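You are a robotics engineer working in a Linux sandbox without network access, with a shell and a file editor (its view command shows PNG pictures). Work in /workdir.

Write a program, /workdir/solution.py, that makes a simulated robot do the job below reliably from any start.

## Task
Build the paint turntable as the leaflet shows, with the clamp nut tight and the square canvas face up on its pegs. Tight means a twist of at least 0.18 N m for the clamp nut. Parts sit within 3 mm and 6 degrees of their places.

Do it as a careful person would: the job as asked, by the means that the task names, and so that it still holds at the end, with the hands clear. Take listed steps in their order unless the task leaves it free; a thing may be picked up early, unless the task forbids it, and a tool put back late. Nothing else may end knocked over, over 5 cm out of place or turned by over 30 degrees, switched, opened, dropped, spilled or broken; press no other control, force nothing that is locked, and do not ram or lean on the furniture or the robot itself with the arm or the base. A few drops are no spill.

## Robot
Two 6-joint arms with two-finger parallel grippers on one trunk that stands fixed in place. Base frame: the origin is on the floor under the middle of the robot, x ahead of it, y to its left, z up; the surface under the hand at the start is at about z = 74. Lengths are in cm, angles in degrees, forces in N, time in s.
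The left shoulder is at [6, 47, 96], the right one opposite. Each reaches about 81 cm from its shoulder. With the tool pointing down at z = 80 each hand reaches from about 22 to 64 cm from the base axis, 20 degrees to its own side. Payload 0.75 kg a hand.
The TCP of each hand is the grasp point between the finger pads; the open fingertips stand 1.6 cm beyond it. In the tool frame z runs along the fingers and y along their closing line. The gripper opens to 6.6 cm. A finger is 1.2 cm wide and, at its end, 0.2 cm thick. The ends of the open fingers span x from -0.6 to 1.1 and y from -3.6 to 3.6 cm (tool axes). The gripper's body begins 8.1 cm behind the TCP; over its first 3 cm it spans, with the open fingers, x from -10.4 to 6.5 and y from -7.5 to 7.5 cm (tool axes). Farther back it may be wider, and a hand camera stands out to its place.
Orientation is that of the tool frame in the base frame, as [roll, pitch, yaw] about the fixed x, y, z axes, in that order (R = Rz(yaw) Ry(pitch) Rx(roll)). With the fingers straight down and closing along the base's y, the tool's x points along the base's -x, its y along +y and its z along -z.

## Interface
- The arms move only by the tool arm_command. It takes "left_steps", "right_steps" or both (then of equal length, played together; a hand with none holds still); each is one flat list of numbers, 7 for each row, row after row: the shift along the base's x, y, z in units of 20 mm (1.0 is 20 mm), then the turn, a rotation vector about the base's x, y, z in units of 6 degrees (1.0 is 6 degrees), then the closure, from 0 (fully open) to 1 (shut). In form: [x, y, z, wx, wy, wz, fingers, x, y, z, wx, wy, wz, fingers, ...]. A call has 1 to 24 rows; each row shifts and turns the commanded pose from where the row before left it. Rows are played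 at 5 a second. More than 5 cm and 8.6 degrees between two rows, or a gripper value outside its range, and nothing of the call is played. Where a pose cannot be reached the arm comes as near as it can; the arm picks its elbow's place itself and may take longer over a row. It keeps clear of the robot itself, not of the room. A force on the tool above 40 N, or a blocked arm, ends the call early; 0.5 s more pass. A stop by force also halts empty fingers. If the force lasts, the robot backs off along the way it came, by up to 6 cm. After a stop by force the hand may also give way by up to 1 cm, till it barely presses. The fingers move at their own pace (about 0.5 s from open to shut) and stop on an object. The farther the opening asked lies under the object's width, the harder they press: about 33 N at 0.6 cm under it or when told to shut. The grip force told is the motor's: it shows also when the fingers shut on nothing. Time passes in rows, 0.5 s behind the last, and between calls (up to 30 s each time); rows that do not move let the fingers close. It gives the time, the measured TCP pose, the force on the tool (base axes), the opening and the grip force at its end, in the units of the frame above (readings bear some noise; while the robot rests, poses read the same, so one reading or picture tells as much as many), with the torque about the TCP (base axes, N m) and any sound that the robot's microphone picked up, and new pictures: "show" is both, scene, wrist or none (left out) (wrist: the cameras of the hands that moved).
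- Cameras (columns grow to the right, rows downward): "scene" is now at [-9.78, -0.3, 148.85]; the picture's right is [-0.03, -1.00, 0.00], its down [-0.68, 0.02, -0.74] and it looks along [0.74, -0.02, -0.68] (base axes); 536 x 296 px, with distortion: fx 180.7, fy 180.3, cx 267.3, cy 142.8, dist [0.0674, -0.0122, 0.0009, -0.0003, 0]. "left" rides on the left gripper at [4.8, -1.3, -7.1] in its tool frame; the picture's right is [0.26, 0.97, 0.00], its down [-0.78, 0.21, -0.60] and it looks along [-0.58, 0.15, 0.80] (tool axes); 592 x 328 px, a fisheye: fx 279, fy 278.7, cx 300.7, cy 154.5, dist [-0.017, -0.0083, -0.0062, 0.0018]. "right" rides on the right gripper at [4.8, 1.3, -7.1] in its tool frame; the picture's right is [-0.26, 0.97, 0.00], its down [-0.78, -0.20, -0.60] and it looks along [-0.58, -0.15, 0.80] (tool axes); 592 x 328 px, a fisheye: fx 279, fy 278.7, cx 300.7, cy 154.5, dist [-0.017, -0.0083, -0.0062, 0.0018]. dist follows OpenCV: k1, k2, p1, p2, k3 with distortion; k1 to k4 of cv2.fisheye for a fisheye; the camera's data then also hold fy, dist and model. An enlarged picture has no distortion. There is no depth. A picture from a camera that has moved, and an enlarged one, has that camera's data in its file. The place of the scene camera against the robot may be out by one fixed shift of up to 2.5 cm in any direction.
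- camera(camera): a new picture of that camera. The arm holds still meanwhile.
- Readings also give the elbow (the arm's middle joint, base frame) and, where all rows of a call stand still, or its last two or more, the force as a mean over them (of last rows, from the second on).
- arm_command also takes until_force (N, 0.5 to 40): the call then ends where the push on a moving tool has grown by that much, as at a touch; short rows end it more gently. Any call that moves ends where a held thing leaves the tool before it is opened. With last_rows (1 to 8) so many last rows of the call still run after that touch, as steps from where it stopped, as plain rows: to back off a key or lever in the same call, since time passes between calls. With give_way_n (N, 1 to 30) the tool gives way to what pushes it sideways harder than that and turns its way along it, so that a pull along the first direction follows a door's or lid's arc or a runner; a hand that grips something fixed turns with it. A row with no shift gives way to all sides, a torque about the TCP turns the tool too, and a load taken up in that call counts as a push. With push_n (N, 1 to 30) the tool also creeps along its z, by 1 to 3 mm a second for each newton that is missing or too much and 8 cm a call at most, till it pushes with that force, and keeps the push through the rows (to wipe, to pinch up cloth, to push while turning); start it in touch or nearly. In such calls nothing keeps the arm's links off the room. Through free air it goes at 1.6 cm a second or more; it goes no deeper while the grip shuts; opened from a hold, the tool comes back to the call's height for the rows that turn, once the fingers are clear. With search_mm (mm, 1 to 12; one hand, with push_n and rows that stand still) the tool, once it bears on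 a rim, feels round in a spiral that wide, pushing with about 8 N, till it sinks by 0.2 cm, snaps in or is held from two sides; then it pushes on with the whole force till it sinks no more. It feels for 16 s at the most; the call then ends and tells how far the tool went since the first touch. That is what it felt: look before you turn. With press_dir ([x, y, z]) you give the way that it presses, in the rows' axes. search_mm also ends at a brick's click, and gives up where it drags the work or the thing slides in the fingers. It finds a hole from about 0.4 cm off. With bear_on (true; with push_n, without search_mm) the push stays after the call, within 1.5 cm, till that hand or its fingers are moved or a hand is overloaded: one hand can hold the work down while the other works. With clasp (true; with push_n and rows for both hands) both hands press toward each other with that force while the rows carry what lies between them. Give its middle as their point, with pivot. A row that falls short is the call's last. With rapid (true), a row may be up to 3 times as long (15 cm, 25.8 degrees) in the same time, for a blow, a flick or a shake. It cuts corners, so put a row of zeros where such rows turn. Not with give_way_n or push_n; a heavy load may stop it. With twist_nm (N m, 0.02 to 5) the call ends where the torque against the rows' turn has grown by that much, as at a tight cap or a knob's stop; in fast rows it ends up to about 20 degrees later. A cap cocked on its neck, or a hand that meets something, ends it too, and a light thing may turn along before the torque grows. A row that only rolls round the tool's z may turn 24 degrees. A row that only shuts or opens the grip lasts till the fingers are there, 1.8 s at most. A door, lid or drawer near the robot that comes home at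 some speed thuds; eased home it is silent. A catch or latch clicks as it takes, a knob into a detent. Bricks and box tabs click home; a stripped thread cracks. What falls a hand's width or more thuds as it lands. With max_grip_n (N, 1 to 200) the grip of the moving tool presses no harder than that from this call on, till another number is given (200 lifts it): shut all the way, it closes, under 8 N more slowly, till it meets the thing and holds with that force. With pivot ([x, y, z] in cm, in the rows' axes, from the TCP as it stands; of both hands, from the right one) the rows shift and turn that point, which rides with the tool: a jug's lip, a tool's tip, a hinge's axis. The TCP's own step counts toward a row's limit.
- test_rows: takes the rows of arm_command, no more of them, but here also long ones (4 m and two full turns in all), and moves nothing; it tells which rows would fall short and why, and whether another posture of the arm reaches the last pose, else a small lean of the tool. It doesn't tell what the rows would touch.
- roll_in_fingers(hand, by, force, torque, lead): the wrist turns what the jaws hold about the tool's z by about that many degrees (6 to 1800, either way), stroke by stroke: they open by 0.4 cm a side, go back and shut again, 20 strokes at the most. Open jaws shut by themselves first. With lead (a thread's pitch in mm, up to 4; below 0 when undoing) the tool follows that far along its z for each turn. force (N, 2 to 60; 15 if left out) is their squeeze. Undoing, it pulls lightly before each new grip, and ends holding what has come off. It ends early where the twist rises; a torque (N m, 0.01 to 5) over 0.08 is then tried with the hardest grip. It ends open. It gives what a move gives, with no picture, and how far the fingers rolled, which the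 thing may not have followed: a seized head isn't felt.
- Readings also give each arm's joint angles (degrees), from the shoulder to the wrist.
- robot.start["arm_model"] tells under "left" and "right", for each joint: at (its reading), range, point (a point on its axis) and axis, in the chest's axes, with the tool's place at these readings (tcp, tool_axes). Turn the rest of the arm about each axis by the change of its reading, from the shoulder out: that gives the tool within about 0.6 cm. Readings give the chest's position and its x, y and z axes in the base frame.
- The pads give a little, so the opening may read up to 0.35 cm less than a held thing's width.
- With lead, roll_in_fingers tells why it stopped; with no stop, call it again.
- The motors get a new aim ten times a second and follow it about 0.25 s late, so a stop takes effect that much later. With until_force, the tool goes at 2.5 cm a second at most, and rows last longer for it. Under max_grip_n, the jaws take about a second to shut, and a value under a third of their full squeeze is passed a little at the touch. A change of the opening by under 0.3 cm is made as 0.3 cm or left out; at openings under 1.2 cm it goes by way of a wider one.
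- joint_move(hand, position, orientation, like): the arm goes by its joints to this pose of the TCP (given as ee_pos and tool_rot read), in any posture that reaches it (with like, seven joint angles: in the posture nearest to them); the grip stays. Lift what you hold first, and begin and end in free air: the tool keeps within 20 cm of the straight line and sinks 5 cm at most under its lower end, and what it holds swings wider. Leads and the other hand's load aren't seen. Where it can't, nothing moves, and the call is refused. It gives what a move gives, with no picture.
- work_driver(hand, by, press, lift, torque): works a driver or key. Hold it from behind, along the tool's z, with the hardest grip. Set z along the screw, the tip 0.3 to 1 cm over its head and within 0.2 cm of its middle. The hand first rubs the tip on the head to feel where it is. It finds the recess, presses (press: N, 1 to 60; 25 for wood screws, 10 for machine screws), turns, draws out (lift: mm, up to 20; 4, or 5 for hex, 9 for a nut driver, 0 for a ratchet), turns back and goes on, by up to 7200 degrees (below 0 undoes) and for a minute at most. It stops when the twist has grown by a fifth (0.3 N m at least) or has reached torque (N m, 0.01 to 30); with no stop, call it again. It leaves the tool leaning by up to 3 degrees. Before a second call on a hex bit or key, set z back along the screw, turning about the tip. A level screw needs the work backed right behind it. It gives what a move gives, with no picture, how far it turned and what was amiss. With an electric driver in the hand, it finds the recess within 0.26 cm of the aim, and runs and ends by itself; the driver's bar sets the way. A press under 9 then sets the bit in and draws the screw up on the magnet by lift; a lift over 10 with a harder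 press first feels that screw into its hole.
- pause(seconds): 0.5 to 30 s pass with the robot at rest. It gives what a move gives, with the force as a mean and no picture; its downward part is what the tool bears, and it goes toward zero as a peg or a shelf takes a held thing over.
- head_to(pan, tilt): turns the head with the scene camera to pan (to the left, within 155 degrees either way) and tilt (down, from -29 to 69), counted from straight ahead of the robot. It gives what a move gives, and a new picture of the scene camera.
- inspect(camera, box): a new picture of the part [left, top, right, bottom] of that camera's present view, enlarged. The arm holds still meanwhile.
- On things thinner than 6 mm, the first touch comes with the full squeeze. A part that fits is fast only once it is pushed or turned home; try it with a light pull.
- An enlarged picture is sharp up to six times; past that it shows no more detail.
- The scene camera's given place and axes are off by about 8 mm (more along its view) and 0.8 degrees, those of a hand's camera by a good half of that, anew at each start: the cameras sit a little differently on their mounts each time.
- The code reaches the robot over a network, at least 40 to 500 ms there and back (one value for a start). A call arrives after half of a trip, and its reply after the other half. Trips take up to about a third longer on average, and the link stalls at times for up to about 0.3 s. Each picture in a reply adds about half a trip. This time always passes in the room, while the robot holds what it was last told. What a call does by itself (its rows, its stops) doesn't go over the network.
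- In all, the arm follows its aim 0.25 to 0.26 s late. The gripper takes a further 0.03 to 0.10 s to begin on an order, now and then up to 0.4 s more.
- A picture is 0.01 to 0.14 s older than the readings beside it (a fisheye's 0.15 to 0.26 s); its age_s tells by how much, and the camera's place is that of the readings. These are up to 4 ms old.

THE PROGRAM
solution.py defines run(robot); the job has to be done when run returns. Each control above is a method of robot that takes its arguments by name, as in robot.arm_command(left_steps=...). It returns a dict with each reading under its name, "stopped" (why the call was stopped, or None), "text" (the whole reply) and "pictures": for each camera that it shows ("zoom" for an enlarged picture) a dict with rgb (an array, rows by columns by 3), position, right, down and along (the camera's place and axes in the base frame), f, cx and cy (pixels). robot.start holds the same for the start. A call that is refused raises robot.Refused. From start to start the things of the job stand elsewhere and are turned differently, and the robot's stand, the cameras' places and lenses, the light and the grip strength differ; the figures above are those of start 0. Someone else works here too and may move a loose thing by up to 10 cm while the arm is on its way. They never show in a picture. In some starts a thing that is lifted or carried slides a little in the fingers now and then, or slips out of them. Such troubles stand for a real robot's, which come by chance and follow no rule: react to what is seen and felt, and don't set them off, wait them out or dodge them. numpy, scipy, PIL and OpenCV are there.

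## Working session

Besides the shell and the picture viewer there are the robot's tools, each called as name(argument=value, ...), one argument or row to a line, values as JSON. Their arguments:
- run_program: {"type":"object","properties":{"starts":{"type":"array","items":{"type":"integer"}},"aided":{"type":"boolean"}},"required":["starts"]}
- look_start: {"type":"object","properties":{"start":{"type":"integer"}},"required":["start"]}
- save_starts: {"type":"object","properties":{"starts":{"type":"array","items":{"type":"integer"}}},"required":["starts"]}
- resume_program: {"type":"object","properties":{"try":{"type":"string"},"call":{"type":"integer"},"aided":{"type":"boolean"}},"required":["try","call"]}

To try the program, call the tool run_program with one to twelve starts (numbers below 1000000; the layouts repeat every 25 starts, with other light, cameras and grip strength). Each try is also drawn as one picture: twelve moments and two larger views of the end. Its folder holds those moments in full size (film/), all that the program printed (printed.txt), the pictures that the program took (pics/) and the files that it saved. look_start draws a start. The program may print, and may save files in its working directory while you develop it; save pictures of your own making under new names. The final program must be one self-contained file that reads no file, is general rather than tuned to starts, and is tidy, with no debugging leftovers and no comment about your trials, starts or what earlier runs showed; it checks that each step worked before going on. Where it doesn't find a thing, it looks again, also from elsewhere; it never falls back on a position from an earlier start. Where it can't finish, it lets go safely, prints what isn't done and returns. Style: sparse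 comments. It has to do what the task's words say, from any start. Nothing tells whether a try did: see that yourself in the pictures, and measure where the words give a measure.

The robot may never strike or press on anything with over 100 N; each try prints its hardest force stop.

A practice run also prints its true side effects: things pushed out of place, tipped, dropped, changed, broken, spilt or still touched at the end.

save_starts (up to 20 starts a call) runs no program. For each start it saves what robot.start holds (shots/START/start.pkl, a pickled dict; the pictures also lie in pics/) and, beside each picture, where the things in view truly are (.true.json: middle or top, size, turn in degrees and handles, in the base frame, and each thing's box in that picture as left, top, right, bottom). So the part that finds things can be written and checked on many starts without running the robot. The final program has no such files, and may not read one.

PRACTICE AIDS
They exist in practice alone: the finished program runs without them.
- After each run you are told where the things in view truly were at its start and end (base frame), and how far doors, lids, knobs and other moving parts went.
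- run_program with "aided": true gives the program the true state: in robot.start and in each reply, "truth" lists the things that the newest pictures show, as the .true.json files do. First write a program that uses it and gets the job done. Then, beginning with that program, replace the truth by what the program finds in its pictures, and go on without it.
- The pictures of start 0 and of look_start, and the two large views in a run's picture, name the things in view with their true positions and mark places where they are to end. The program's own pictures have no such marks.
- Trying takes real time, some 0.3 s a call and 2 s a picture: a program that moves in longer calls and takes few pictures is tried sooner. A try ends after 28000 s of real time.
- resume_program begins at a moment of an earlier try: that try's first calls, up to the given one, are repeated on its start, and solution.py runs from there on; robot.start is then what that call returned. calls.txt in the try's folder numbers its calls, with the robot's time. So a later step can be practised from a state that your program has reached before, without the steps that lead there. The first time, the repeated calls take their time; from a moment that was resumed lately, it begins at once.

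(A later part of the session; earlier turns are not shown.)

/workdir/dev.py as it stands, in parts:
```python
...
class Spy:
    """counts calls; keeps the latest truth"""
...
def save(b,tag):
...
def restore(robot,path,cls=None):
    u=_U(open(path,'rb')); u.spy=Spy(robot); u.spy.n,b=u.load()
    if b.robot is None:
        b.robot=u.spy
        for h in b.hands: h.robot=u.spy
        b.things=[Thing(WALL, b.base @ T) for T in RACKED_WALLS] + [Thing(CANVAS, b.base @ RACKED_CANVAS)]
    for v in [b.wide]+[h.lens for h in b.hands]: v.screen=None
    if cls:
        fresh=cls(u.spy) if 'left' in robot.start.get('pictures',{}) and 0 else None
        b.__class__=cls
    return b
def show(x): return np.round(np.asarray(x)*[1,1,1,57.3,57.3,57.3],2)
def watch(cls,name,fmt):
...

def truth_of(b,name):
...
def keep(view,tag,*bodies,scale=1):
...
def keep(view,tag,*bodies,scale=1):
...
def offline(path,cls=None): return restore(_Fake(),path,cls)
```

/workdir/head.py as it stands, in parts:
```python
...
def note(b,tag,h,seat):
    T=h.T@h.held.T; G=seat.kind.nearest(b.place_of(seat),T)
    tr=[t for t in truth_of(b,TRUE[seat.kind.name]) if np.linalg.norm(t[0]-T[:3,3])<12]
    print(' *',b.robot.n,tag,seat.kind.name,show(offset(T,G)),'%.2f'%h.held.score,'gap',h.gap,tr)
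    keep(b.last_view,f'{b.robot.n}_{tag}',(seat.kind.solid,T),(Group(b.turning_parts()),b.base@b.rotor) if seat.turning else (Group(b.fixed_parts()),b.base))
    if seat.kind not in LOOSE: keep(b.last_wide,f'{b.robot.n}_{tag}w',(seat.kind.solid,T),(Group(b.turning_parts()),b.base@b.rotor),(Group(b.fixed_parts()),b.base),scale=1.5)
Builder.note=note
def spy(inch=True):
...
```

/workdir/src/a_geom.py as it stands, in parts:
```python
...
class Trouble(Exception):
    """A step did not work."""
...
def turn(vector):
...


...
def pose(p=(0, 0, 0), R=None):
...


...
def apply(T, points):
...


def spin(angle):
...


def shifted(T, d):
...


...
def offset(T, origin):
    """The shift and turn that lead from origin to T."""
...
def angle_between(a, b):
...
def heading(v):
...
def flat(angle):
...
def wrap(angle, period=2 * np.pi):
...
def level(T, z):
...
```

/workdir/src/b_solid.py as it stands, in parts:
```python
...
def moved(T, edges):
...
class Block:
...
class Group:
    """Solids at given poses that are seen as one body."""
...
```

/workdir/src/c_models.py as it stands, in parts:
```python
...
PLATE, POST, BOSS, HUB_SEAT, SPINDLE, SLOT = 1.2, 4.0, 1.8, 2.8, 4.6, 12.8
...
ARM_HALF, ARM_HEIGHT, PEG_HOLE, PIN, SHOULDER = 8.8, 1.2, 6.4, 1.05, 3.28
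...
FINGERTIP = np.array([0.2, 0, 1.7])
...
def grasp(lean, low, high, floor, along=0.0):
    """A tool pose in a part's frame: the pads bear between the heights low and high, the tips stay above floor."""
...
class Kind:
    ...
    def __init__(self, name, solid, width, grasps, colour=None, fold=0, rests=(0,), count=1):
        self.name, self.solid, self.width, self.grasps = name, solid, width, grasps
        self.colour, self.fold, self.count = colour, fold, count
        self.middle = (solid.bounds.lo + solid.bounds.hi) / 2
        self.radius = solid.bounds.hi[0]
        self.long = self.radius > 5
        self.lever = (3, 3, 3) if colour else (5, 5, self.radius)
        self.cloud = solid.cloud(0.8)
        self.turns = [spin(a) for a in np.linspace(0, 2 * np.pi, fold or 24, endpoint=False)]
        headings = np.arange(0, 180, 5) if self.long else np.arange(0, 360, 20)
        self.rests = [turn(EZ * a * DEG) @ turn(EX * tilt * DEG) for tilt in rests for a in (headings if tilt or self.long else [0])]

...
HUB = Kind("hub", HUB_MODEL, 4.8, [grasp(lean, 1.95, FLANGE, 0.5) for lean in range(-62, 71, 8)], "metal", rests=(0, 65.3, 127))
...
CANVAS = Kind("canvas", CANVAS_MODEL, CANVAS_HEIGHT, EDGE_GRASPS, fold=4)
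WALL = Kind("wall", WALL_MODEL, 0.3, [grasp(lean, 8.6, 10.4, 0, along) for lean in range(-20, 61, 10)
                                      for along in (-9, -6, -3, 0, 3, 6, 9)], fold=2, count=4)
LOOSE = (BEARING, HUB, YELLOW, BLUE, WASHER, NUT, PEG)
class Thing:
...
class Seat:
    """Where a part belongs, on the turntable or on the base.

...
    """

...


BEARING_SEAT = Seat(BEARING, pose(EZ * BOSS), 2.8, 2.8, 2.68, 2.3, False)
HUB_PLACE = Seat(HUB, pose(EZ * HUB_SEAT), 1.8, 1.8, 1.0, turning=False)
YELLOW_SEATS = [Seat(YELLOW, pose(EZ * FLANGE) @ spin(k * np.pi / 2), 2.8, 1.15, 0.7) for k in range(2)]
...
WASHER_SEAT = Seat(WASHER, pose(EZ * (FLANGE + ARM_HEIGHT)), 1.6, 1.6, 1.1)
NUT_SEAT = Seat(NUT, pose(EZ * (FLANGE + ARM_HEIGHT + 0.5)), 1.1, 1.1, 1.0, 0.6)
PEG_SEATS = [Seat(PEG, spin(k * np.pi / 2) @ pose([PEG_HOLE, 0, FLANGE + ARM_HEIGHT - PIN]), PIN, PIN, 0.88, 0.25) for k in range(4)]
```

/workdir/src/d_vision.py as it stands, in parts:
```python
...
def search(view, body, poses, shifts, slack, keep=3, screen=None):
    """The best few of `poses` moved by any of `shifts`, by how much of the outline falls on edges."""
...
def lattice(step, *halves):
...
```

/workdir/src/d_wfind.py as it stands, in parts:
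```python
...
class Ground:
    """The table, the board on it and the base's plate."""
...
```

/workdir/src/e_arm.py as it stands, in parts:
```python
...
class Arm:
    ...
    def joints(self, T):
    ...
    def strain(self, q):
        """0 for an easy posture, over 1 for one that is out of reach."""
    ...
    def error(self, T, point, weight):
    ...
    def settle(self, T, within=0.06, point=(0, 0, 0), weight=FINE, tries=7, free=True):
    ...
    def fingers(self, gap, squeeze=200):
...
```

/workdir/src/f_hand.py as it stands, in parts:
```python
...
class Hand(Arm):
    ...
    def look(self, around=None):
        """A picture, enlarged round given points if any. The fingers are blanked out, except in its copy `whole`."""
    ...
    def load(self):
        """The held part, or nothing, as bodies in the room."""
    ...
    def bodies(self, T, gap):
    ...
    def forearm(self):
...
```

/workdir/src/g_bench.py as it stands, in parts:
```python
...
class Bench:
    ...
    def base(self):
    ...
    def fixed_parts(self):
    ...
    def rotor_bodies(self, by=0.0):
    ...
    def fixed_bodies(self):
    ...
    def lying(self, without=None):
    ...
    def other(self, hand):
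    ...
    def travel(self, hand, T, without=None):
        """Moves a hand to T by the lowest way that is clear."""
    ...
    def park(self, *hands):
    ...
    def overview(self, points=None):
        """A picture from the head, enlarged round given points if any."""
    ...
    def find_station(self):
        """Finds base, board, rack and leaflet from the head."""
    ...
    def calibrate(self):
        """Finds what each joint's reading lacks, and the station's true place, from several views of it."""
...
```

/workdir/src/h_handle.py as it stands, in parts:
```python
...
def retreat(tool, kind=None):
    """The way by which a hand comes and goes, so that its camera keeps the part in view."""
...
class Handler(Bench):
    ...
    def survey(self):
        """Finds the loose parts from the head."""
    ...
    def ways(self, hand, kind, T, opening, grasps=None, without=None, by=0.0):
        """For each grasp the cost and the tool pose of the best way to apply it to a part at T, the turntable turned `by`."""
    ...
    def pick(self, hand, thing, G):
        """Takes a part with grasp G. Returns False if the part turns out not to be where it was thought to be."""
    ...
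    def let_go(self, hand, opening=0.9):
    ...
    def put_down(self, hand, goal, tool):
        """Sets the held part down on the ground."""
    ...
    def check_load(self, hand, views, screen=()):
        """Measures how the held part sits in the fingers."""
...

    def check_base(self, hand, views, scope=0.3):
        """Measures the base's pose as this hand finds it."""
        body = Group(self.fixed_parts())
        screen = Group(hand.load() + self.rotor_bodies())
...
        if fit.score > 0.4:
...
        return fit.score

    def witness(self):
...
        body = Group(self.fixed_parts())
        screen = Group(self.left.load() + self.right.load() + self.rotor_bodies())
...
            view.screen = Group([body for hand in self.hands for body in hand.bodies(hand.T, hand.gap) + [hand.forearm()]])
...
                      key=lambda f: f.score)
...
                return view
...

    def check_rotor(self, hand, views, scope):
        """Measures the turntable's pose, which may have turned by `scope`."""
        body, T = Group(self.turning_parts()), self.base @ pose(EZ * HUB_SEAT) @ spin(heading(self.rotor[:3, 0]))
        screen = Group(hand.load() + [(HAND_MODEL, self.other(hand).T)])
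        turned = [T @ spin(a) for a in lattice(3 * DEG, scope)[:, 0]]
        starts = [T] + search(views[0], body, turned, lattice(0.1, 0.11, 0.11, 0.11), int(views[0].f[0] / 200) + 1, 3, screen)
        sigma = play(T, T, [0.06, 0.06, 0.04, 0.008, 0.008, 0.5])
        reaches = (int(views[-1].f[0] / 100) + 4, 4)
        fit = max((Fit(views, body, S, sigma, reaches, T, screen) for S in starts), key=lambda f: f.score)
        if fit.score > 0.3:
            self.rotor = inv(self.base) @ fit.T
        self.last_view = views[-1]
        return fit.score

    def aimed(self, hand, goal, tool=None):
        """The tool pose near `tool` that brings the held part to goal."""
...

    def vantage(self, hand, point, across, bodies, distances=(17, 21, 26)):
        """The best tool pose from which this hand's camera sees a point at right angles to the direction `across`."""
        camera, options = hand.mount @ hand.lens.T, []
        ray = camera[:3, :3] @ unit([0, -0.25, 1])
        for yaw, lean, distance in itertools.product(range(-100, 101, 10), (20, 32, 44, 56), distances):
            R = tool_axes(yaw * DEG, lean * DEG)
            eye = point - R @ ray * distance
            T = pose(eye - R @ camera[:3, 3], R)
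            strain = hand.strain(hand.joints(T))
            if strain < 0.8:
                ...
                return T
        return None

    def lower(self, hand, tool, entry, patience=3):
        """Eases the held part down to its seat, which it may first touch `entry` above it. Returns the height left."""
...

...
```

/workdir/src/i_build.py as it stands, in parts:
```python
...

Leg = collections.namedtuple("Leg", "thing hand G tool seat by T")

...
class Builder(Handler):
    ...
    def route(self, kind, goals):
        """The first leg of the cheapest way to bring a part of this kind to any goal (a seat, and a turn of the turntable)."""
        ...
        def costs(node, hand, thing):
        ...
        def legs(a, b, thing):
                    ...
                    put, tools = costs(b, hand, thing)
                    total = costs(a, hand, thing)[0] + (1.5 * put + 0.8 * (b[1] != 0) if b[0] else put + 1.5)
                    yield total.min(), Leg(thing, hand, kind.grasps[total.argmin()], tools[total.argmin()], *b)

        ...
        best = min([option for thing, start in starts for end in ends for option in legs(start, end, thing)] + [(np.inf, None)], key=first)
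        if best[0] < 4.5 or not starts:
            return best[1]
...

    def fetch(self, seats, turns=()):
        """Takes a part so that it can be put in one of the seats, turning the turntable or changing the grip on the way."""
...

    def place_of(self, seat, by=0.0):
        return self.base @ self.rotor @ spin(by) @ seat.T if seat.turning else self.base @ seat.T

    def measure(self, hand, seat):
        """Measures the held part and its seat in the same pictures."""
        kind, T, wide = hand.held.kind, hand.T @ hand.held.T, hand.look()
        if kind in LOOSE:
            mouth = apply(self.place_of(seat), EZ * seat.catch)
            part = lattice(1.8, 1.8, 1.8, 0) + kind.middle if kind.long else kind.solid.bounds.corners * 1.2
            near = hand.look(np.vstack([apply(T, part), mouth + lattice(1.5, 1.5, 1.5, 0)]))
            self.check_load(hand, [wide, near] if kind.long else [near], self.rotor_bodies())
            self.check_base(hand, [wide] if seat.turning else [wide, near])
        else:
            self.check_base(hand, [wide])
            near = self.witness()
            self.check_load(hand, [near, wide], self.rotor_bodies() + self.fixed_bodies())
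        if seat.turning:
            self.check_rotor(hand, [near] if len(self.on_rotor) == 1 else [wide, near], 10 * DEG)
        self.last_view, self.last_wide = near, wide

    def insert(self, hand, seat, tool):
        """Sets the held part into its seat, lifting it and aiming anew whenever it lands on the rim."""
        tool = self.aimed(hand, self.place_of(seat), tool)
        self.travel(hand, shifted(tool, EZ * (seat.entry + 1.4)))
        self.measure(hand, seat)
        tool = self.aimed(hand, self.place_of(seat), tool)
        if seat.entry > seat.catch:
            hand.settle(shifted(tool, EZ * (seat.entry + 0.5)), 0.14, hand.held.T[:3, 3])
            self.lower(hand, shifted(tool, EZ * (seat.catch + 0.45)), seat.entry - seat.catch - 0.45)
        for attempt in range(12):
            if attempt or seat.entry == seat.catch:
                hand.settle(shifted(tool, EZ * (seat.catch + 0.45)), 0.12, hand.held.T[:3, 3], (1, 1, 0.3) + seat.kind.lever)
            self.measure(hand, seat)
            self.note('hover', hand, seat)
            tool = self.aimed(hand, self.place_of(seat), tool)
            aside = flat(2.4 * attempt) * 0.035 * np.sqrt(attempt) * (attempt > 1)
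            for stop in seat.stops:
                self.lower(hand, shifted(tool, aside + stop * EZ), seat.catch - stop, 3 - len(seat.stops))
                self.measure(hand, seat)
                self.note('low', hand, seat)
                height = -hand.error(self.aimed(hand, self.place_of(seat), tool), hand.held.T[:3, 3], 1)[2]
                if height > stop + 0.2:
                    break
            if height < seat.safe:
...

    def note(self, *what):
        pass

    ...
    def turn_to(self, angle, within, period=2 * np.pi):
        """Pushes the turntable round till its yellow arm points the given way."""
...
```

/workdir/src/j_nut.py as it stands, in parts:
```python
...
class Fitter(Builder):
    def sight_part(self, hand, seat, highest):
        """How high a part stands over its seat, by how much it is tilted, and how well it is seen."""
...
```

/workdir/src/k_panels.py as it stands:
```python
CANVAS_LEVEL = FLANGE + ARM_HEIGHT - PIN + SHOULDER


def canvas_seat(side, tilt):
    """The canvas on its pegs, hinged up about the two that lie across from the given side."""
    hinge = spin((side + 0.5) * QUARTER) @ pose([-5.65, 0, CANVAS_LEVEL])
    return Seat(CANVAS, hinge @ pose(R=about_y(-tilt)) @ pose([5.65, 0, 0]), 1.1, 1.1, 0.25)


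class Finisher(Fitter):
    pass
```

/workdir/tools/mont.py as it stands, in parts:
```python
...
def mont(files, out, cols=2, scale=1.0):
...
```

```bash
cd /workdir
python - <<'EOF'
import re
def sub(f,a,b,n=1):
    s=open(f).read(); assert s.count(a)>=1,(f,a); open(f,'w').write(s.replace(a,b) if n==0 else s.replace(a,b,n))
f='src/c_models.py'
sub(f,'''    So far above the seat the part may first touch (`entry`), has to be in line (`catch`), and may be let go (`safe`).
    It is lowered to each of the heights `stops` in turn.
    """

    def __init__(self, kind, T, entry, catch, safe, turning=True, stops=(0,)):
        self.kind, self.T, self.entry, self.catch, self.safe = kind, T, entry, catch, safe
        self.turning, self.stops = turning, stops
''','''    So far above the seat the part may first touch (`entry`), has to be in line (`catch`), is known to be in (`safe`),
    and is best let go (`rest`).
    """

    def __init__(self, kind, T, entry, catch, safe, rest=0.0, turning=True):
        self.kind, self.T, self.turning = kind, T, turning
        self.entry, self.catch, self.safe, self.rest = entry, catch, safe, rest
''')
sub(f,"2.8, 2.8, 2.68, False)","2.8, 2.8, 2.68, 2.3, False)")
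sub(f,"1.8, 1.8, 1.0, False)","1.8, 1.8, 1.0, turning=False)")
sub(f,"1.1, 1.1, 1.0)","1.1, 1.1, 1.0, 0.6)")
sub(f,'''PIN, PIN, 0.55, stops=(0.7, 0.2))
             for k in range(4)]''','''PIN, PIN, 0.88, 0.25) for k in range(4)]''')
f='src/h_handle.py'
s=open(f).read()
a=s.index('    def check_base(');b=s.index('    def check_rotor(')
s=s[:a]+'''    def check_base(self, hand, views, scope=0.3):
        """Measures the base's pose as this hand finds it."""
        body = Group(self.fixed_parts())
        screen = Group(hand.load() + self.rotor_bodies())
        starts = [self.base] + search(views[0], body, [self.anchor], lattice(0.15, *[scope] * 3), 3, 2, screen)
        sigma = [0.3, 0.3, 0.3, 0.012, 0.012, 0.012]
        fit = max((Fit(views[:1], body, T, sigma, (8, 4), self.anchor, screen) for T in starts), key=lambda f: f.score)
        if fit.score > 0.4:
            self.ground.base = Fit(views, body, fit.T, sigma, (8, 4), self.anchor, screen).T if len(views) > 1 else fit.T
        return fit.score

    def witness(self):
        """A close picture from the head. It also tells whether the base has moved."""
        body = Group(self.fixed_parts())
        screen = Group(self.left.load() + self.right.load() + self.rotor_bodies())
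        for scope, step, turns in ((0.6, 0.15, [0]), (12, 0.4, range(-30, 31, 3))):
            view = self.overview(apply(self.anchor, Block((-15 - scope, -15 - scope, 0), (15 + scope, 15 + scope, 14)).corners))
            view.screen = Group([body for hand in self.hands for body in hand.bodies(hand.T, hand.gap) + [hand.forearm()]])
            starts = search(view, body, [self.anchor @ spin(a * DEG) for a in turns], lattice(step, scope, scope, 0), 2, 3, screen)
            fit = max((Fit([view], body, T, [0.5, 0.5, 0.01, 0.0005, 0.0005, 0.02], (5, 3), screen=screen) for T in starts),
                      key=lambda f: f.score)
            print('witness', fit.score, fit.count, offset(fit.T, self.anchor))
            if fit.score > 0.5:
                self.ground.base, self.anchor = self.base @ inv(self.anchor) @ self.anchor, level(fit.T, BOARD)
                self.ground.base = self.anchor
                return view
        raise Trouble("the base is not to be seen")

'''+s[b:]
open(f,'w').write(s)
EOF
grep -n "self.head\b" src/*.py
```

```text
src/g_bench.py:24:        self.ground, self.leaflet, self.head, self.wide = None, None, np.eye(4), None
src/g_bench.py:123:            uv = self.wide.pixels(apply(inv(self.head), points))
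src/g_bench.py:126:        view.T = self.head @ view.T
src/g_bench.py:145:        self.head = self.base @ inv(fit.T)
src/g_bench.py:207:        self.ground, self.leaflet, self.head = Ground(move @ self.base), move @ self.leaflet, move @ self.head
```

```bash
cd /workdir && cat > ed.py <<'EOF'
def sub(f,a,b):
    f='/workdir/src/'+f if '/' not in f else f
    s=open(f).read(); assert s.count(a)==1,(f,s.count(a),a); open(f,'w').write(s.replace(a,b))
def cut(f,a,b,new):
    """replace from marker a up to (not incl.) marker b (None: to the end)"""
    f='/workdir/src/'+f
    s=open(f).read(); i=s.index(a); j=len(s) if b is None else s.index(b,i+1); open(f,'w').write(s[:i]+new+s[j:])
EOF
python - <<'EOF'
from ed import *
cut('h_handle.py','    def witness(','    def check_rotor(','''    def base_view(self, margin=0.0):
        view = self.overview(apply(self.anchor, Block((-15 - margin, -15 - margin, 0), (15 + margin, 15 + margin, 14)).corners))
        view.screen = Group([body for hand in self.hands for body in hand.bodies(hand.T, hand.gap) + [hand.forearm()]])
        return view

    def align_head(self):
        """Makes the head's close pictures agree with the hands on the base's place."""
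        self.anchor = self.base
        fit = Fit([self.base_view()], Group(self.fixed_parts()), self.anchor, [0.5, 0.5, 0.5, 0.003, 0.003, 0.01], (6, 3, 3),
                  screen=Group(self.rotor_bodies()))
        if fit.score > 0.5:
            self.head = self.anchor @ inv(fit.T) @ self.head

    def witness(self):
        """A close picture from the head, by which the base is found anew."""
        body = Group(self.fixed_parts())
        for scope, step, turns in ((0.6, 0.15, [0]), (12, 0.4, range(-30, 31, 3))):
            view = self.base_view(scope)
            screen = Group(self.left.load() + self.right.load() + self.rotor_bodies() + self.lying())
            starts = search(view, body, [self.anchor @ spin(a * DEG) for a in turns], lattice(step, scope, scope, 0), 2, 3, screen)
            fit = max((Fit([view], body, T, [0.5, 0.5, 0.01, 0.0005, 0.0005, 0.02], (5, 3), screen=screen) for T in starts),
                      key=lambda f: f.score)
            print('witness %.2f' % fit.score, fit.count, offset(fit.T, self.anchor))
            if fit.score > 0.5:
                self.ground.base = self.anchor = level(fit.T, BOARD)
                return view
        raise Trouble("the base is not to be seen")

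''')
cut('h_handle.py','    def vantage(','    def lower(','')
sub('g_bench.py',"self.ground, self.leaflet, self.head, self.wide = None, None, np.eye(4), None","self.ground, self.anchor, self.leaflet, self.head, self.wide = None, None, None, np.eye(4), None")
cut('i_build.py','    def measure(','    def note(','''    def measure(self, hand, seat):
        """Measures the held part and its seat in the same pictures."""
        kind, T, wide = hand.held.kind, hand.T @ hand.held.T, hand.look()
        if kind is CANVAS:
            self.check_load(hand, [wide])
            near, T = self.witness(), hand.T @ hand.held.T
            starts = [T] + search(near, kind.solid, [T], lattice(0.15, 0.9, 0.9, 0), 2, 2)
            fit = max((Fit([near], kind.solid, S, [0.4, 0.4, 0.12, 0.008, 0.008, 0.02], (5, 3), T) for S in starts), key=lambda f: f.score)
            print('head sees %.2f' % fit.score, offset(fit.T, T))
            if fit.score > 0.4:
                self.ground.base = T @ inv(fit.T) @ self.anchor
        else:
            mouth = apply(self.place_of(seat), EZ * seat.catch)
            part = lattice(1.8, 1.8, 1.8, 0) + kind.middle if kind.long else kind.solid.bounds.corners * 1.2
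            near = hand.look(np.vstack([apply(T, part), mouth + lattice(1.5, 1.5, 1.5, 0)]))
            self.check_load(hand, [wide, near] if kind.long else [near], self.rotor_bodies())
            self.check_base(hand, [wide] if seat.turning else [wide, near])
            if seat.turning:
                self.check_rotor(hand, [near] if len(self.on_rotor) == 1 else [wide, near], 10 * DEG)
        self.last_view, self.last_wide = near, wide

    def aim(self, hand, seat):
        """The tool pose that seats the held part, and how high the part stands over its seat."""
        self.measure(hand, seat)
        self.note('', hand, seat)
        tool = self.aimed(hand, self.place_of(seat))
        return tool, -hand.error(tool, hand.held.T[:3, 3], 1)[2]

    def insert(self, hand, seat, tool):
        """Sets the held part into its seat. It is lifted and aimed anew when it lands on the rim, but never once it is in."""
        self.travel(hand, shifted(self.aimed(hand, self.place_of(seat), tool), EZ * (seat.entry + 1.4)))
        if seat.kind is PEG:
            hand.fingers(0, LIGHT_GRIP)
        tool, _ = self.aim(hand, seat)
        if seat.entry > seat.catch:
            hand.settle(shifted(tool, EZ * (seat.entry + 0.5)), 0.14, hand.held.T[:3, 3])
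            self.lower(hand, shifted(tool, EZ * (seat.catch + 0.45)), seat.entry - seat.catch - 0.45)
        for attempt in range(12):
            if attempt or seat.entry == seat.catch:
                hand.settle(shifted(tool, EZ * (seat.catch + 0.45)), 0.12, hand.held.T[:3, 3], (1, 1, 0.3) + seat.kind.lever)
            tool, _ = self.aim(hand, seat)
            aside = flat(2.4 * attempt) * 0.035 * np.sqrt(attempt) * (attempt > 1)
            self.lower(hand, shifted(tool, aside + seat.rest * EZ), seat.catch - seat.rest)
            tool, height = self.aim(hand, seat)
            if height < seat.safe:
                if height > seat.rest + 0.3:
                    self.lower(hand, shifted(tool, seat.rest * EZ), height)
                return
        raise Trouble(f"the {seat.kind.name} does not go in")

''')
sub('i_build.py','Leg = collections.namedtuple','LIGHT_GRIP = 2\nLeg = collections.namedtuple')
sub('k_panels.py','1.1, 1.1, 0.25)','1.1, 1.1, 0.5, 0.2)')
sub('/workdir/dev.py',"    for v in [b.wide]","    if not hasattr(b,'anchor'): b.anchor=b.ground.board\n    for v in [b.wide]")
sub('/workdir/head.py',"    if seat.kind not in LOOSE: keep","    if 0: keep")
EOF
sed -n '/def lower/,/def press/p' src/h_handle.py | head -5
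```

```text
    def lower(self, hand, tool, entry, patience=3):
        """Eases the held part down to its seat, which it may first touch `entry` above it. Returns the height left."""
        point, lever = hand.held.T[:3, 3], hand.held.kind.lever
        tool = shifted(tool, -0.06 * flat(heading(tool[:3, 3] - hand.shoulder)))
        stuck, waited, lowest = 0, 0, np.inf
```

```bash
cd /workdir && python - <<'EOF'
from ed import *
sub('i_build.py','''                    total = costs(a, hand, thing)[0] + (1.5 * put + 0.8 * (b[1] != 0) if b[0] else put + 1.5)
''','''                    total = costs(a, hand, thing)[0] + (1.5 * put + self.bother(hand, *b) if b[0] else put + 1.5)
''')
cut('i_build.py','    def fetch(','    def place_of(','''    def bother(self, hand, seat, by, T):
        """The further cost of a goal: for turning the turntable, and for a hole that the nut hides from the camera."""
        outward, home = (point - self.base[:3, 3] for point in (T[:3, 3], hand.shoulder))
        behind = seat.kind is PEG and abs(wrap(heading(outward) - heading(home))) > 125 * DEG
        return (0.7 + 0.2 * abs(by)) * (by != 0) + 2 * behind

    def goals(self, seats):
        """For each eighth of a turn the seat that gets there soonest, and the turn that it takes."""
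        kind, found = seats[0].kind, {}
        period = 8 if kind is PEG else 4 if kind.long else 2
        for k in (0, 1, -1, 2, -2, 3, -3, 4):
            for seat in seats:
                found.setdefault((round(heading(seat.T[:3, 0]) / (45 * DEG)) + k) % period, (seat, k * 45 * DEG))
        return list(found.values())

    def fetch(self, seats):
        """Takes a part so that it can be put in one of the seats, turning the turntable or changing the grip on the way."""
        kind, turns = seats[0].kind, 2 * (seats[0].kind in (BLUE, WASHER, NUT, PEG))
        for _ in range(10):
            leg = self.route(kind, self.goals(seats) if turns else [(seat, 0.0) for seat in seats])
            if leg is None:
                raise Trouble(f"the {kind.name} is out of reach")
            print('leg', kind.name, leg.hand.name, 'lean %.0f' % np.degrees(angle_between(leg.tool[:3,2],-EZ)), leg.G[:3,3], bool(leg.seat), np.degrees(leg.by), leg.T[:3,3])
            if leg.by:
                self.turn_to(heading(self.rotor[:3, 0]) + leg.by, 8 * DEG)
                turns -= 1
                continue
            self.park(self.other(leg.hand))
            try:
                if self.pick(leg.hand, leg.thing, leg.G):
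                    if leg.seat:
                        return leg
                    self.put_down(leg.hand, leg.T, leg.tool)
            except Trouble as e:
                print(e)
                self.survey()
        raise Trouble(f"the {kind.name} cannot be taken")

''')
cut('k_panels.py','class Finisher',None,'''class Finisher(Fitter):

    def lay_canvas(self):
        self.rotor = level(self.rotor, HUB_SEAT) @ pose(-self.rotor[:3, 3] * [1, 1, 0] @ self.rotor[:3, :3])
        leg = self.fetch([canvas_seat(side, 9 * DEG) for side in range(4)])
        hand = leg.hand
        self.insert(hand, leg.seat, leg.tool)
        for gap in (2.4, 3.2, 4.0):
            hand.fingers(gap)
        self.let_go(hand, 4.4)
        self.on_rotor.append(Thing(CANVAS, canvas_seat(0, 0).T))
        self.park(hand)
''')
sub('k_panels.py',"level(self.rotor, HUB_SEAT) @ pose(-self.rotor[:3, 3] * [1, 1, 0] @ self.rotor[:3, :3])","pose(EZ * HUB_SEAT) @ spin(heading(self.rotor[:3, 0]))")
EOF
cat > solution.py <<'EOF'
import sys; sys.path.insert(0,'/workdir')
from head import *
def run(robot):
    b=restore(robot,'/workdir/runs/057_start0/state_peghover.pkl',Finisher)
    b.ground.base,keep_=b.anchor,b.base; b.align_head(); b.ground.base=keep_
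    h=b.left; seat=PEG_SEATS[b.seat]; tool=h.T
    for k in range(3):
        if k:
            free=[s for s in PEG_SEATS if all(np.linalg.norm(t.T[:3,3]-s.T[:3,3])>1 for t in b.on_rotor)]
            leg=b.fetch(free); h,seat,tool=leg.hand,leg.seat,leg.tool
        b.insert(h,seat,tool); b.let_go(h); print('sight',np.array(b.sight_part(h,seat,1.2))); b.on_rotor.append(Thing(PEG,seat.T))
    b.turn_to(45*DEG,3*DEG,np.pi); print(truth_of(b,'arm'),np.degrees(heading(b.rotor[:3,0])))
    b.park(); b.witness(); print(truth_of(b,'peg'))
    save(b,'turned')
    b.lay_canvas()
    keep(b.witness(),'canvas',(CANVAS_MODEL,b.place_of(canvas_seat(0,0)))); print(truth_of(b,'square canvas'),truth_of(b,'arm'))
    save(b,'canvas')
EOF
```

```text
(no output)
```

resume_program(
  try="057_start0",
  call=481,
  aided=true,
)

```text
start 0: the program crashed; ended at 876 s after 5 calls; force stops 1, the hardest at 49 N; side effects: none; picture: runs/063_start0/film.png
truly, at the start (base frame, cm): thrust bearing middle [30.4, 17.9, 75.4], turned 171.0 degrees; turntable hub middle [40.3, 24.5, 77.5], turned -90.0 degrees; turntable arm middle [51.3, 28.6, 75.5], turned -80.0 degrees; turntable arm middle [56.8, 26.0, 75.5], turned -90.0 degrees; thick washer middle [43.8, 15.3, 75.1], turned 20.0 degrees; canvas peg middle [40.2, 19.5, 77.0], turned -88.0 degrees; canvas peg middle [61.5, 31.9, 77.0], turned -167.0 degrees; canvas peg middle [48.7, 14.2, 77.0], turned -155.0 degrees; canvas peg middle [29.1, 27.6, 77.0], turned 117.0 degrees; square canvas middle [45.8, -41.6, 82.5], turned -90.0 degrees; splash wall middle [45.8, -21.9, 80.4], turned 0.0 degrees; splash wall middle [45.8, -26.4, 80.4], turned 0.0 degrees; splash wall middle [45.8, -30.9, 80.4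], turned 0.0 degrees; splash wall middle [45.8, -35.4, 80.4], turned 0.0 degrees; clamp nut middle [63.6, 27.0, 75.2], turned 63.0 degrees; turntable base middle [45.8, -4.0, 77.2], turned -90.0 degrees
truly, at the end (base frame, cm): thrust bearing middle [45.8, -4.0, 77.2], turned 135.0 degrees; turntable hub middle [46.5, 14.6, 76.7], turned -162.0 degrees; turntable arm middle [51.3, 28.6, 75.5], turned -80.0 degrees; turntable arm middle [56.8, 26.0, 75.5], turned -90.0 degrees; thick washer middle [43.1, 16.8, 75.1], turned 30.0 degrees; canvas peg middle [38.8, 17.4, 76.1], turned 18.0 degrees; canvas peg middle [61.4, 31.9, 77.0], turned -167.0 degrees; canvas peg middle [51.3, 11.8, 76.1], turned -95.0 degrees; canvas peg middle [29.0, 27.6, 77.0], turned 117.0 degrees; square canvas middle [45.8, -41.6, 82.5], turned -90.0 degrees; splash wall middle [45.8, -21.8, 80.4], turned 0.0 degrees; splash wall middle [45.8, -26.3, 80.4], turned 0.0 degrees; splash wall middle [45.8, -30.8, 80.4], turned 0.0 degrees; splash wall middle [45.8, -35.3, 80.4], turned 0.0 degrees; clamp nut middle [63.6, 27.0, 75.2], turned 62.0 degrees; turntable base middle [45.8, -4.0, 77.2], turned -90.0 degrees
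Traceback (most recent call last):
  File "solution.py", line 11, in run
    b.insert(h,seat,tool); b.let_go(h); print('sight',np.array(b.sight_part(h,seat,1.2))); b.on_rotor.append(Thing(PEG,seat.T))
    ~~~~~~~~^^^^^^^^^^^^^
  File "/workdir/src/i_build.py", line 146, in insert
    tool, _ = self.aim(hand, seat)
              ~~~~~~~~^^^^^^^^^^^^
  File "/workdir/src/i_build.py", line 136, in aim
    self.measure(hand, seat)
    ~~~~~~~~~~~~^^^^^^^^^^^^
  File "/workdir/src/i_build.py", line 128, in measure
    self.check_load(hand, [wide, near] if kind.long else [near], self.rotor_bodies())
    ~~~~~~~~~~~~~~~^^^^^^^^^^^^^^^^^^^^^^^^^^^^^^^^^^^^^^^^^^^^^^^^^^^^^^^^^^^^^^^^^^
  File "/workdir/src/h_handle.py", line 139, in check_load
    raise Trouble(f"the {kind.name} slipped out of the fingers")
dev.Trouble: the peg slipped out of the fingers
```

```bash
cd /workdir && cut -c1-110 runs/063_start0/printed.txt | head -30
```

```text
Traceback (most recent call last):
  File "solution.py", line 11, in run
    b.insert(h,seat,tool); b.let_go(h); print('sight',np.array(b.sight_part(h,seat,1.2))); b.on_rotor.append(T
    ~~~~~~~~^^^^^^^^^^^^^
  File "/workdir/src/i_build.py", line 146, in insert
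    tool, _ = self.aim(hand, seat)
              ~~~~~~~~^^^^^^^^^^^^
  File "/workdir/src/i_build.py", line 136, in aim
    self.measure(hand, seat)
    ~~~~~~~~~~~~^^^^^^^^^^^^
  File "/workdir/src/i_build.py", line 128, in measure
    self.check_load(hand, [wide, near] if kind.long else [near], self.rotor_bodies())
    ~~~~~~~~~~~~~~~^^^^^^^^^^^^^^^^^^^^^^^^^^^^^^^^^^^^^^^^^^^^^^^^^^^^^^^^^^^^^^^^^^
  File "/workdir/src/h_handle.py", line 139, in check_load
    raise Trouble(f"the {kind.name} slipped out of the fingers")
dev.Trouble: the peg slipped out of the fingers
```

```bash
cd /workdir
cat >> src/k_panels.py <<'EOF'

    def set_up(self):
        self.find_station()
        self.calibrate()
        self.align_head()
EOF
python - <<'EOF'
from ed import *
sub('k_panels.py','class Finisher','''def wall_seat(side, tilt=0.0):
    """A wall in its slots, or standing in their mouths with its top leaning inward."""
    sunk = 0 if not tilt else POST - PLATE - 0.2
    return Seat(WALL, spin(side * QUARTER) @ pose([0, SLOT, PLATE + sunk], turn(EX * tilt)), 2.8, 2.8, 2.2, 0.2, False)


class Finisher''')
EOF
cat > solution.py <<'EOF'
import sys; sys.path.insert(0,'/workdir')
from head import *
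def run(robot):
    b=Finisher(Spy(robot)); b.set_up(); b.witness()
    save(b,'cal')
    spy(False)
    h=b.right; thing=b.things[0]
    G=grasp(20,9.0,10.8,0,-9)
    print(b.pick(h,thing,G),h.gap,h.grip_force,truth_of(b,'wall')); keep(b.last_view,'w1',(WALL_MODEL,h.T@h.held.T))
    h.go(shifted(h.T,EZ*6)); b.check_load(h,[h.look()]); print(truth_of(b,'wall')); keep(b.last_view,'w2',(WALL_MODEL,h.T@h.held.T))
    print(h.reply['right_contact_force'],h.reply['right_wrist_torque'])
    b.left.fingers(0); print(b.left.gap)
EOF
```

```text
(no output)
```

run_program(
  starts=[0],
  aided=true,
)

```text
start 0: the program ran to its end; ended at 119 s after 63 calls; force stops 0; side effects: spin wall0 is still touched; picture: runs/064_start0/film.png
truly, at the start (base frame, cm): thrust bearing middle [30.4, 17.9, 75.4], turned 171.0 degrees; turntable hub middle [40.3, 24.5, 77.5], turned -90.0 degrees; turntable arm middle [51.3, 28.6, 75.5], turned -80.0 degrees; turntable arm middle [56.8, 26.0, 75.5], turned -90.0 degrees; thick washer middle [43.8, 15.3, 75.1], turned 20.0 degrees; canvas peg middle [40.2, 19.5, 77.0], turned -88.0 degrees; canvas peg middle [61.5, 31.9, 77.0], turned -167.0 degrees; canvas peg middle [48.7, 14.2, 77.0], turned -155.0 degrees; canvas peg middle [29.1, 27.6, 77.0], turned 117.0 degrees; square canvas middle [45.8, -41.6, 82.5], turned -90.0 degrees; splash wall middle [45.8, -21.9, 80.4], turned 0.0 degrees; splash wall middle [45.8, -26.4, 80.4], turned 0.0 degrees; splash wall middle [45.8, -30.9, 80.4], turned 0.0 degrees; splash wall middle [45.8, -35.4, 80.4], turned 0.0 degrees; clamp nut middle [63.6, 27.0, 75.2], turned 63.0 degrees; turntable base middle [45.8, -4.0, 77.2], turned -90.0 degrees
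truly, at the end (base frame, cm): thrust bearing middle [30.4, 17.9, 75.4], turned 171.0 degrees; turntable hub middle [40.3, 24.5, 77.5], turned -90.0 degrees; turntable arm middle [51.3, 28.6, 75.5], turned -80.0 degrees; turntable arm middle [56.8, 26.0, 75.5], turned -90.0 degrees; thick washer middle [43.8, 15.3, 75.1], turned 20.0 degrees; canvas peg middle [40.2, 19.5, 77.0], turned -88.0 degrees; canvas peg middle [61.5, 31.9, 77.0], turned -167.0 degrees; canvas peg middle [48.7, 14.2, 77.0], turned -155.0 degrees; canvas peg middle [29.1, 27.6, 77.0], turned 117.0 degrees; square canvas middle [45.8, -41.6, 82.5], turned -90.0 degrees; splash wall middle [45.2, -21.9, 89.6], turned 0.0 degrees; splash wall middle [45.8, -26.4, 80.4], turned 0.0 degrees; splash wall middle [45.8, -30.9, 80.4], turned 0.0 degrees; splash wall middle [45.8, -35.4, 80.4], turned 0.0 degrees; clamp nut middle [63.6, 27.0, 75.2], turned 63.0 degrees; turntable board middle [45.8, -4.0, 75.4], turned -90.0 degrees
witness 0.71 2235 [-0.01 -0.01 -0.    0.    0.    0.  ]
## checkpoint cal call 51 clock 100.9
   spot wall True 0.64[ 46.31 -21.79  74.99] 0.1s
   spot wall True 0.70[ 46.41 -21.86  75.09] 0.1s
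   check_load 0.96[  -5.05    0.05   13.37    0.12 -160.57    0.44] 0.1s
True 0.2 33.4 [([45.8, -21.9, 84.4], 0.0, 1), ([45.8, -26.4, 80.4], 0.0, 2), ([45.8, -30.9, 80.4], 0.0, 2), ([45.8, -35.4, 80.4], 0.0, 2)]
   check_load 0.78[  -4.06    0.06   13.75   -0.08 -156.03    0.31] 0.1s
[([45.2, -22.0, 89.6], 0.0, 5), ([45.8, -26.4, 80.4], 0.0, 2), ([45.8, -30.9, 80.4], 0.0, 2), ([45.8, -35.4, 80.4], 0.0, 2)]
[-0.1, -0.9, -1.9] [-0.01, 0.02, 0.09]
0.0
```

```bash
cd /workdir && python -c "
from tools.mont import mont
import glob
d='runs/064_start0/'
f=sorted(glob.glob(d+'pics/*right.png'))
mont(f[-4:-2]+[d+'dbg_w1.jpg',d+'dbg_w2.jpg'],'tmp/m.png',2,1.2)
"
```

```text
(no output)
```

View /workdir/tmp/m.png

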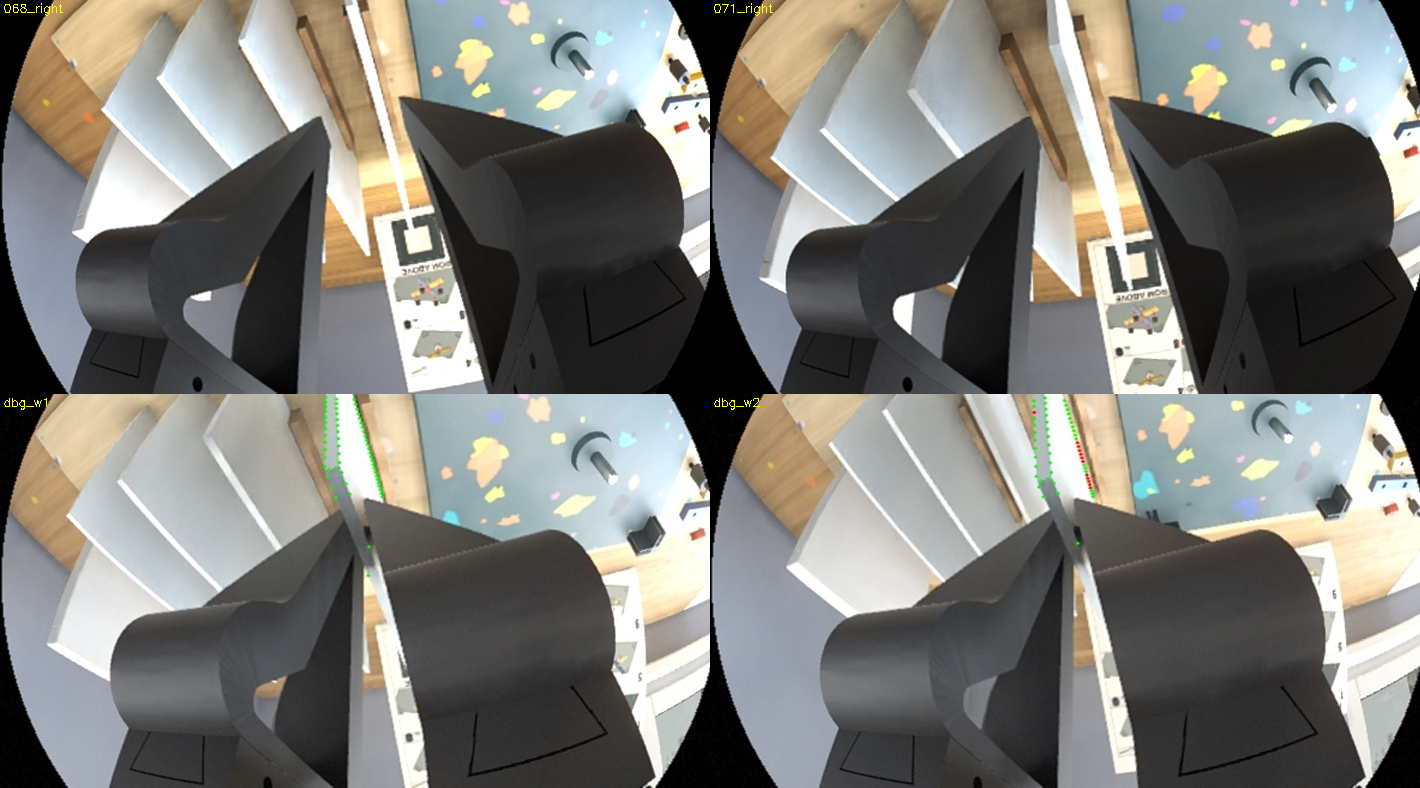

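```bash
cd /workdir && python - <<'EOF'
from ed import *
sub('c_models.py','''[grasp(lean, 8.6, 10.4, 0, along) for lean in range(-20, 61, 10)
                                      for along in (-9, -6, -3, 0, 3, 6, 9)], fold=2, count=4)''','''[grasp(lean, 9.4, 10.8, 0, along) for lean in range(-32, 41, 8) for along in (-3, 0)],
            fold=2, count=4)''')
EOF
cat > tmp/wt.py <<'EOF'
import sys; sys.path.insert(0,'/workdir')
from dev import *
b=offline('runs/064_start0/state_cal.pkl',Finisher); h=b.right; h.zero*=0; b.left.zero*=0
b.on_rotor=[Thing(HUB,pose()),Thing(CANVAS,canvas_seat(0,0).T)]; b.rotor=pose(EZ*HUB_SEAT)@spin(np.pi/4)
b0=b.base; l0=b.leaflet; th=[t.T for t in b.things]
for bx,by in ((40.8,-4),(45.8,-4),(45.8,-14),(50.8,-4),(55.8,-4),(55.8,-9)):
    M=pose([bx-b0[0,3],by-b0[1,3],0]); b.ground=Ground(M@b0); b.leaflet=M@l0; b.things=[Thing(WALL,M@T) for T in th[:4]]
    pick=b.ways(h,WALL,b.things[0].T,1.2,None,b.things[0])[0]
    out=[]
    for side in range(4):
        for tilt in range(0,41,4):
            s=wall_seat(side,tilt*DEG); c,tools=b.ways(h,WALL,b.place_of(s),0.6,None,b.things[0]); c=c+0*pick
            if np.isfinite(c).any():
                i=np.nanargmin(c); G=WALL.grasps[i]; out.append('%d: t%d c%.1f l%.0f a%.0f'%(side,tilt,c[i],np.degrees(np.arctan2(G[0,2],-G[2,2])),G[0,3])); break
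        else: out.append('%d: none'%side)
    print(bx,by,' | '.join(out),np.isfinite(pick).astype(int))
print([b.place_of(wall_seat(k))[:3,3] for k in range(4)])
EOF
python tmp/wt.py 2>&1 | grep -v Warn
```

```text
40.8 -4 0: t0 c3.2 l40 a-4 | 1: t0 c0.3 l0 a0 | 2: t0 c0.4 l0 a0 | 3: t0 c0.9 l40 a-4 [1 1 1 1 1 1 1 1 1 1 1 1 1 1 1 1 1 1 1 1]
45.8 -4 0: t8 c1.9 l40 a-4 | 1: t0 c0.3 l0 a0 | 2: t0 c0.4 l0 a0 | 3: t4 c2.1 l40 a-4 [1 1 1 1 1 1 1 1 1 1 1 1 1 1 1 1 1 1 1 1]
45.8 -14 0: t0 c0.5 l16 a-3 | 1: t0 c0.4 l0 a0 | 2: t0 c0.3 l0 a0 | 3: t0 c1.1 l32 a-3 [1 1 1 1 1 1 1 1 1 1 1 1 1 1 1 1 1 1 1 1]
50.8 -4 0: t12 c2.3 l40 a-4 | 1: t0 c0.4 l0 a0 | 2: t0 c0.4 l0 a0 | 3: t16 c2.1 l40 a-4 [1 1 1 1 1 1 1 1 1 1 1 1 1 1 1 1 1 1 1 1]
55.8 -4 0: t20 c2.3 l40 a-4 | 1: t0 c0.4 l0 a-3 | 2: t0 c0.4 l8 a-3 | 3: t24 c3.3 l40 a-4 [1 1 1 1 1 1 1 1 1 1 1 1 1 1 1 1 1 1 1 1]
55.8 -9 0: t8 c2.3 l40 a-4 | 1: t0 c0.4 l0 a0 | 2: t0 c0.3 l0 a-3 | 3: t20 c2.8 l40 a-4 [1 1 1 1 1 1 1 1 1 1 1 1 1 1 1 1 1 1 1 1]
[array([55.68,  3.8 , 76.1 ]), array([43.  , -9.12, 76.1 ]), array([ 55.92, -21.8 ,  76.1 ]), array([68.6 , -8.88, 76.1 ])]
```

```bash
cd /workdir && python - <<'EOF'
from ed import *
sub('c_models.py',"self.lever = (3, 3, 3) if colour else (5, 5, self.radius)","self.lever = (3, 3, 3) if colour else (0.7 * self.radius, 0.7 * self.radius, self.radius)")
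sub('i_build.py','''        else:
            mouth = apply(self.place_of(seat), EZ * seat.catch)''','''        elif kind is WALL:
            near = self.witness()
            self.check_base(hand, [wide])
            near.T = self.base @ inv(self.anchor) @ near.T
            self.check_load(hand, [near, wide], self.rotor_bodies() + self.fixed_bodies())
        else:
            mouth = apply(self.place_of(seat), EZ * seat.catch)''')
sub('i_build.py',"        return (0.7 + 0.2 * abs(by)) * (by != 0) + 2 * behind","        return (0.7 + 0.2 * abs(by)) * (by != 0) + 2 * behind + 3 * angle_between(seat.T[:3, 2], EZ) * (seat.kind is WALL)")
sub('i_build.py',"for turning the turntable, and for a hole that the nut hides from the camera.","for turning the turntable, for a hole that the nut hides, and for a wall's slant.")
sub('i_build.py',"        if best[0] < 4.5 or not starts:","        if best[0] < 4.5 or not starts or kind not in LOOSE:")
cut('k_panels.py','def wall_seat','class Finisher','''def wall_seat(side, tilt=0.0):
    """A wall in its slots, or standing in their mouths with its top leaning inward."""
    if not tilt:
        return Seat(WALL, spin(side * QUARTER) @ pose([0, SLOT, PLATE]), 2.8, 2.8, 2.2, 0.2, False)
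    return Seat(WALL, spin(side * QUARTER) @ pose([0, SLOT, POST - 0.22], turn(EX * tilt)), 0.3, 0.3, 0.16, -0.05, False)


''')
sub('k_panels.py','''    def set_up(self):''','''    def right_wall(self, hand, side):
        """Opens the fingers to a fork and pushes a leaning wall upright, so that it slides down its slots."""
        foot, gap = self.base @ wall_seat(side, 1e-6).T, 1.8
        wall = hand.T @ hand.held.T
        tilt, inward = angle_between(wall[:3, 2], foot[:3, 2]), -np.sign(hand.T[:3, 1] @ foot[:3, 1])
        tip = FINGERTIP + EY * inward * gap / 2
        axis, start = foot[:3, 0], apply(hand.T, FINGERTIP + EY * inward * 0.15)
        for extra in (0, 0.25, 0.5, 0.75, 1.0):
            way = []
            for angle in np.linspace(0, tilt, 9):
                R = turn(axis * angle * extra) @ hand.T[:3, :3]
                way.append(pose(foot[:3, 3] + turn(-axis * angle) @ (start - foot[:3, 3]) - R @ tip, R))
            if hand.strain(hand.joints(way[-1])) < 0.8:
                break
        print('righting', np.degrees(tilt), extra, hand.strain(hand.joints(way[-1])))
        hand.held = None
        hand.fingers(gap)
        hand.go(*way, step=1.0, free=False)
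        return way

    def stand_wall(self, side):
        leg = self.fetch([wall_seat(side, tilt * DEG) for tilt in (0, 10, 15, 20, 25, 30)])
        hand = leg.hand
        self.insert(hand, leg.seat, leg.tool)
        if leg.seat.T[2, 2] < 0.999:
            self.right_wall(hand, side)
            hand.go(shifted(hand.T, retreat(hand.T) * 4.5), step=1.5, free=False)
        else:
            self.let_go(hand)
        self.on_base.append(Thing(WALL, wall_seat(side).T))

    def set_up(self):''')
sub('/workdir/head.py',"    if 0: keep","    if seat.kind is WALL: keep")
EOF
cat > solution.py <<'EOF'
import sys; sys.path.insert(0,'/workdir')
from head import *
def run(robot):
    b=restore(robot,'/workdir/runs/064_start0/state_cal.pkl',Finisher)
    watch(Handler,'check_base',lambda s,a,r:'%.2f'%r+str(show(offset(s.base,s.anchor))))
    for side in (3,2):
        b.stand_wall(side); b.park(); b.witness(); print(truth_of(b,'wall'))
EOF
```

```text
(no output)
```

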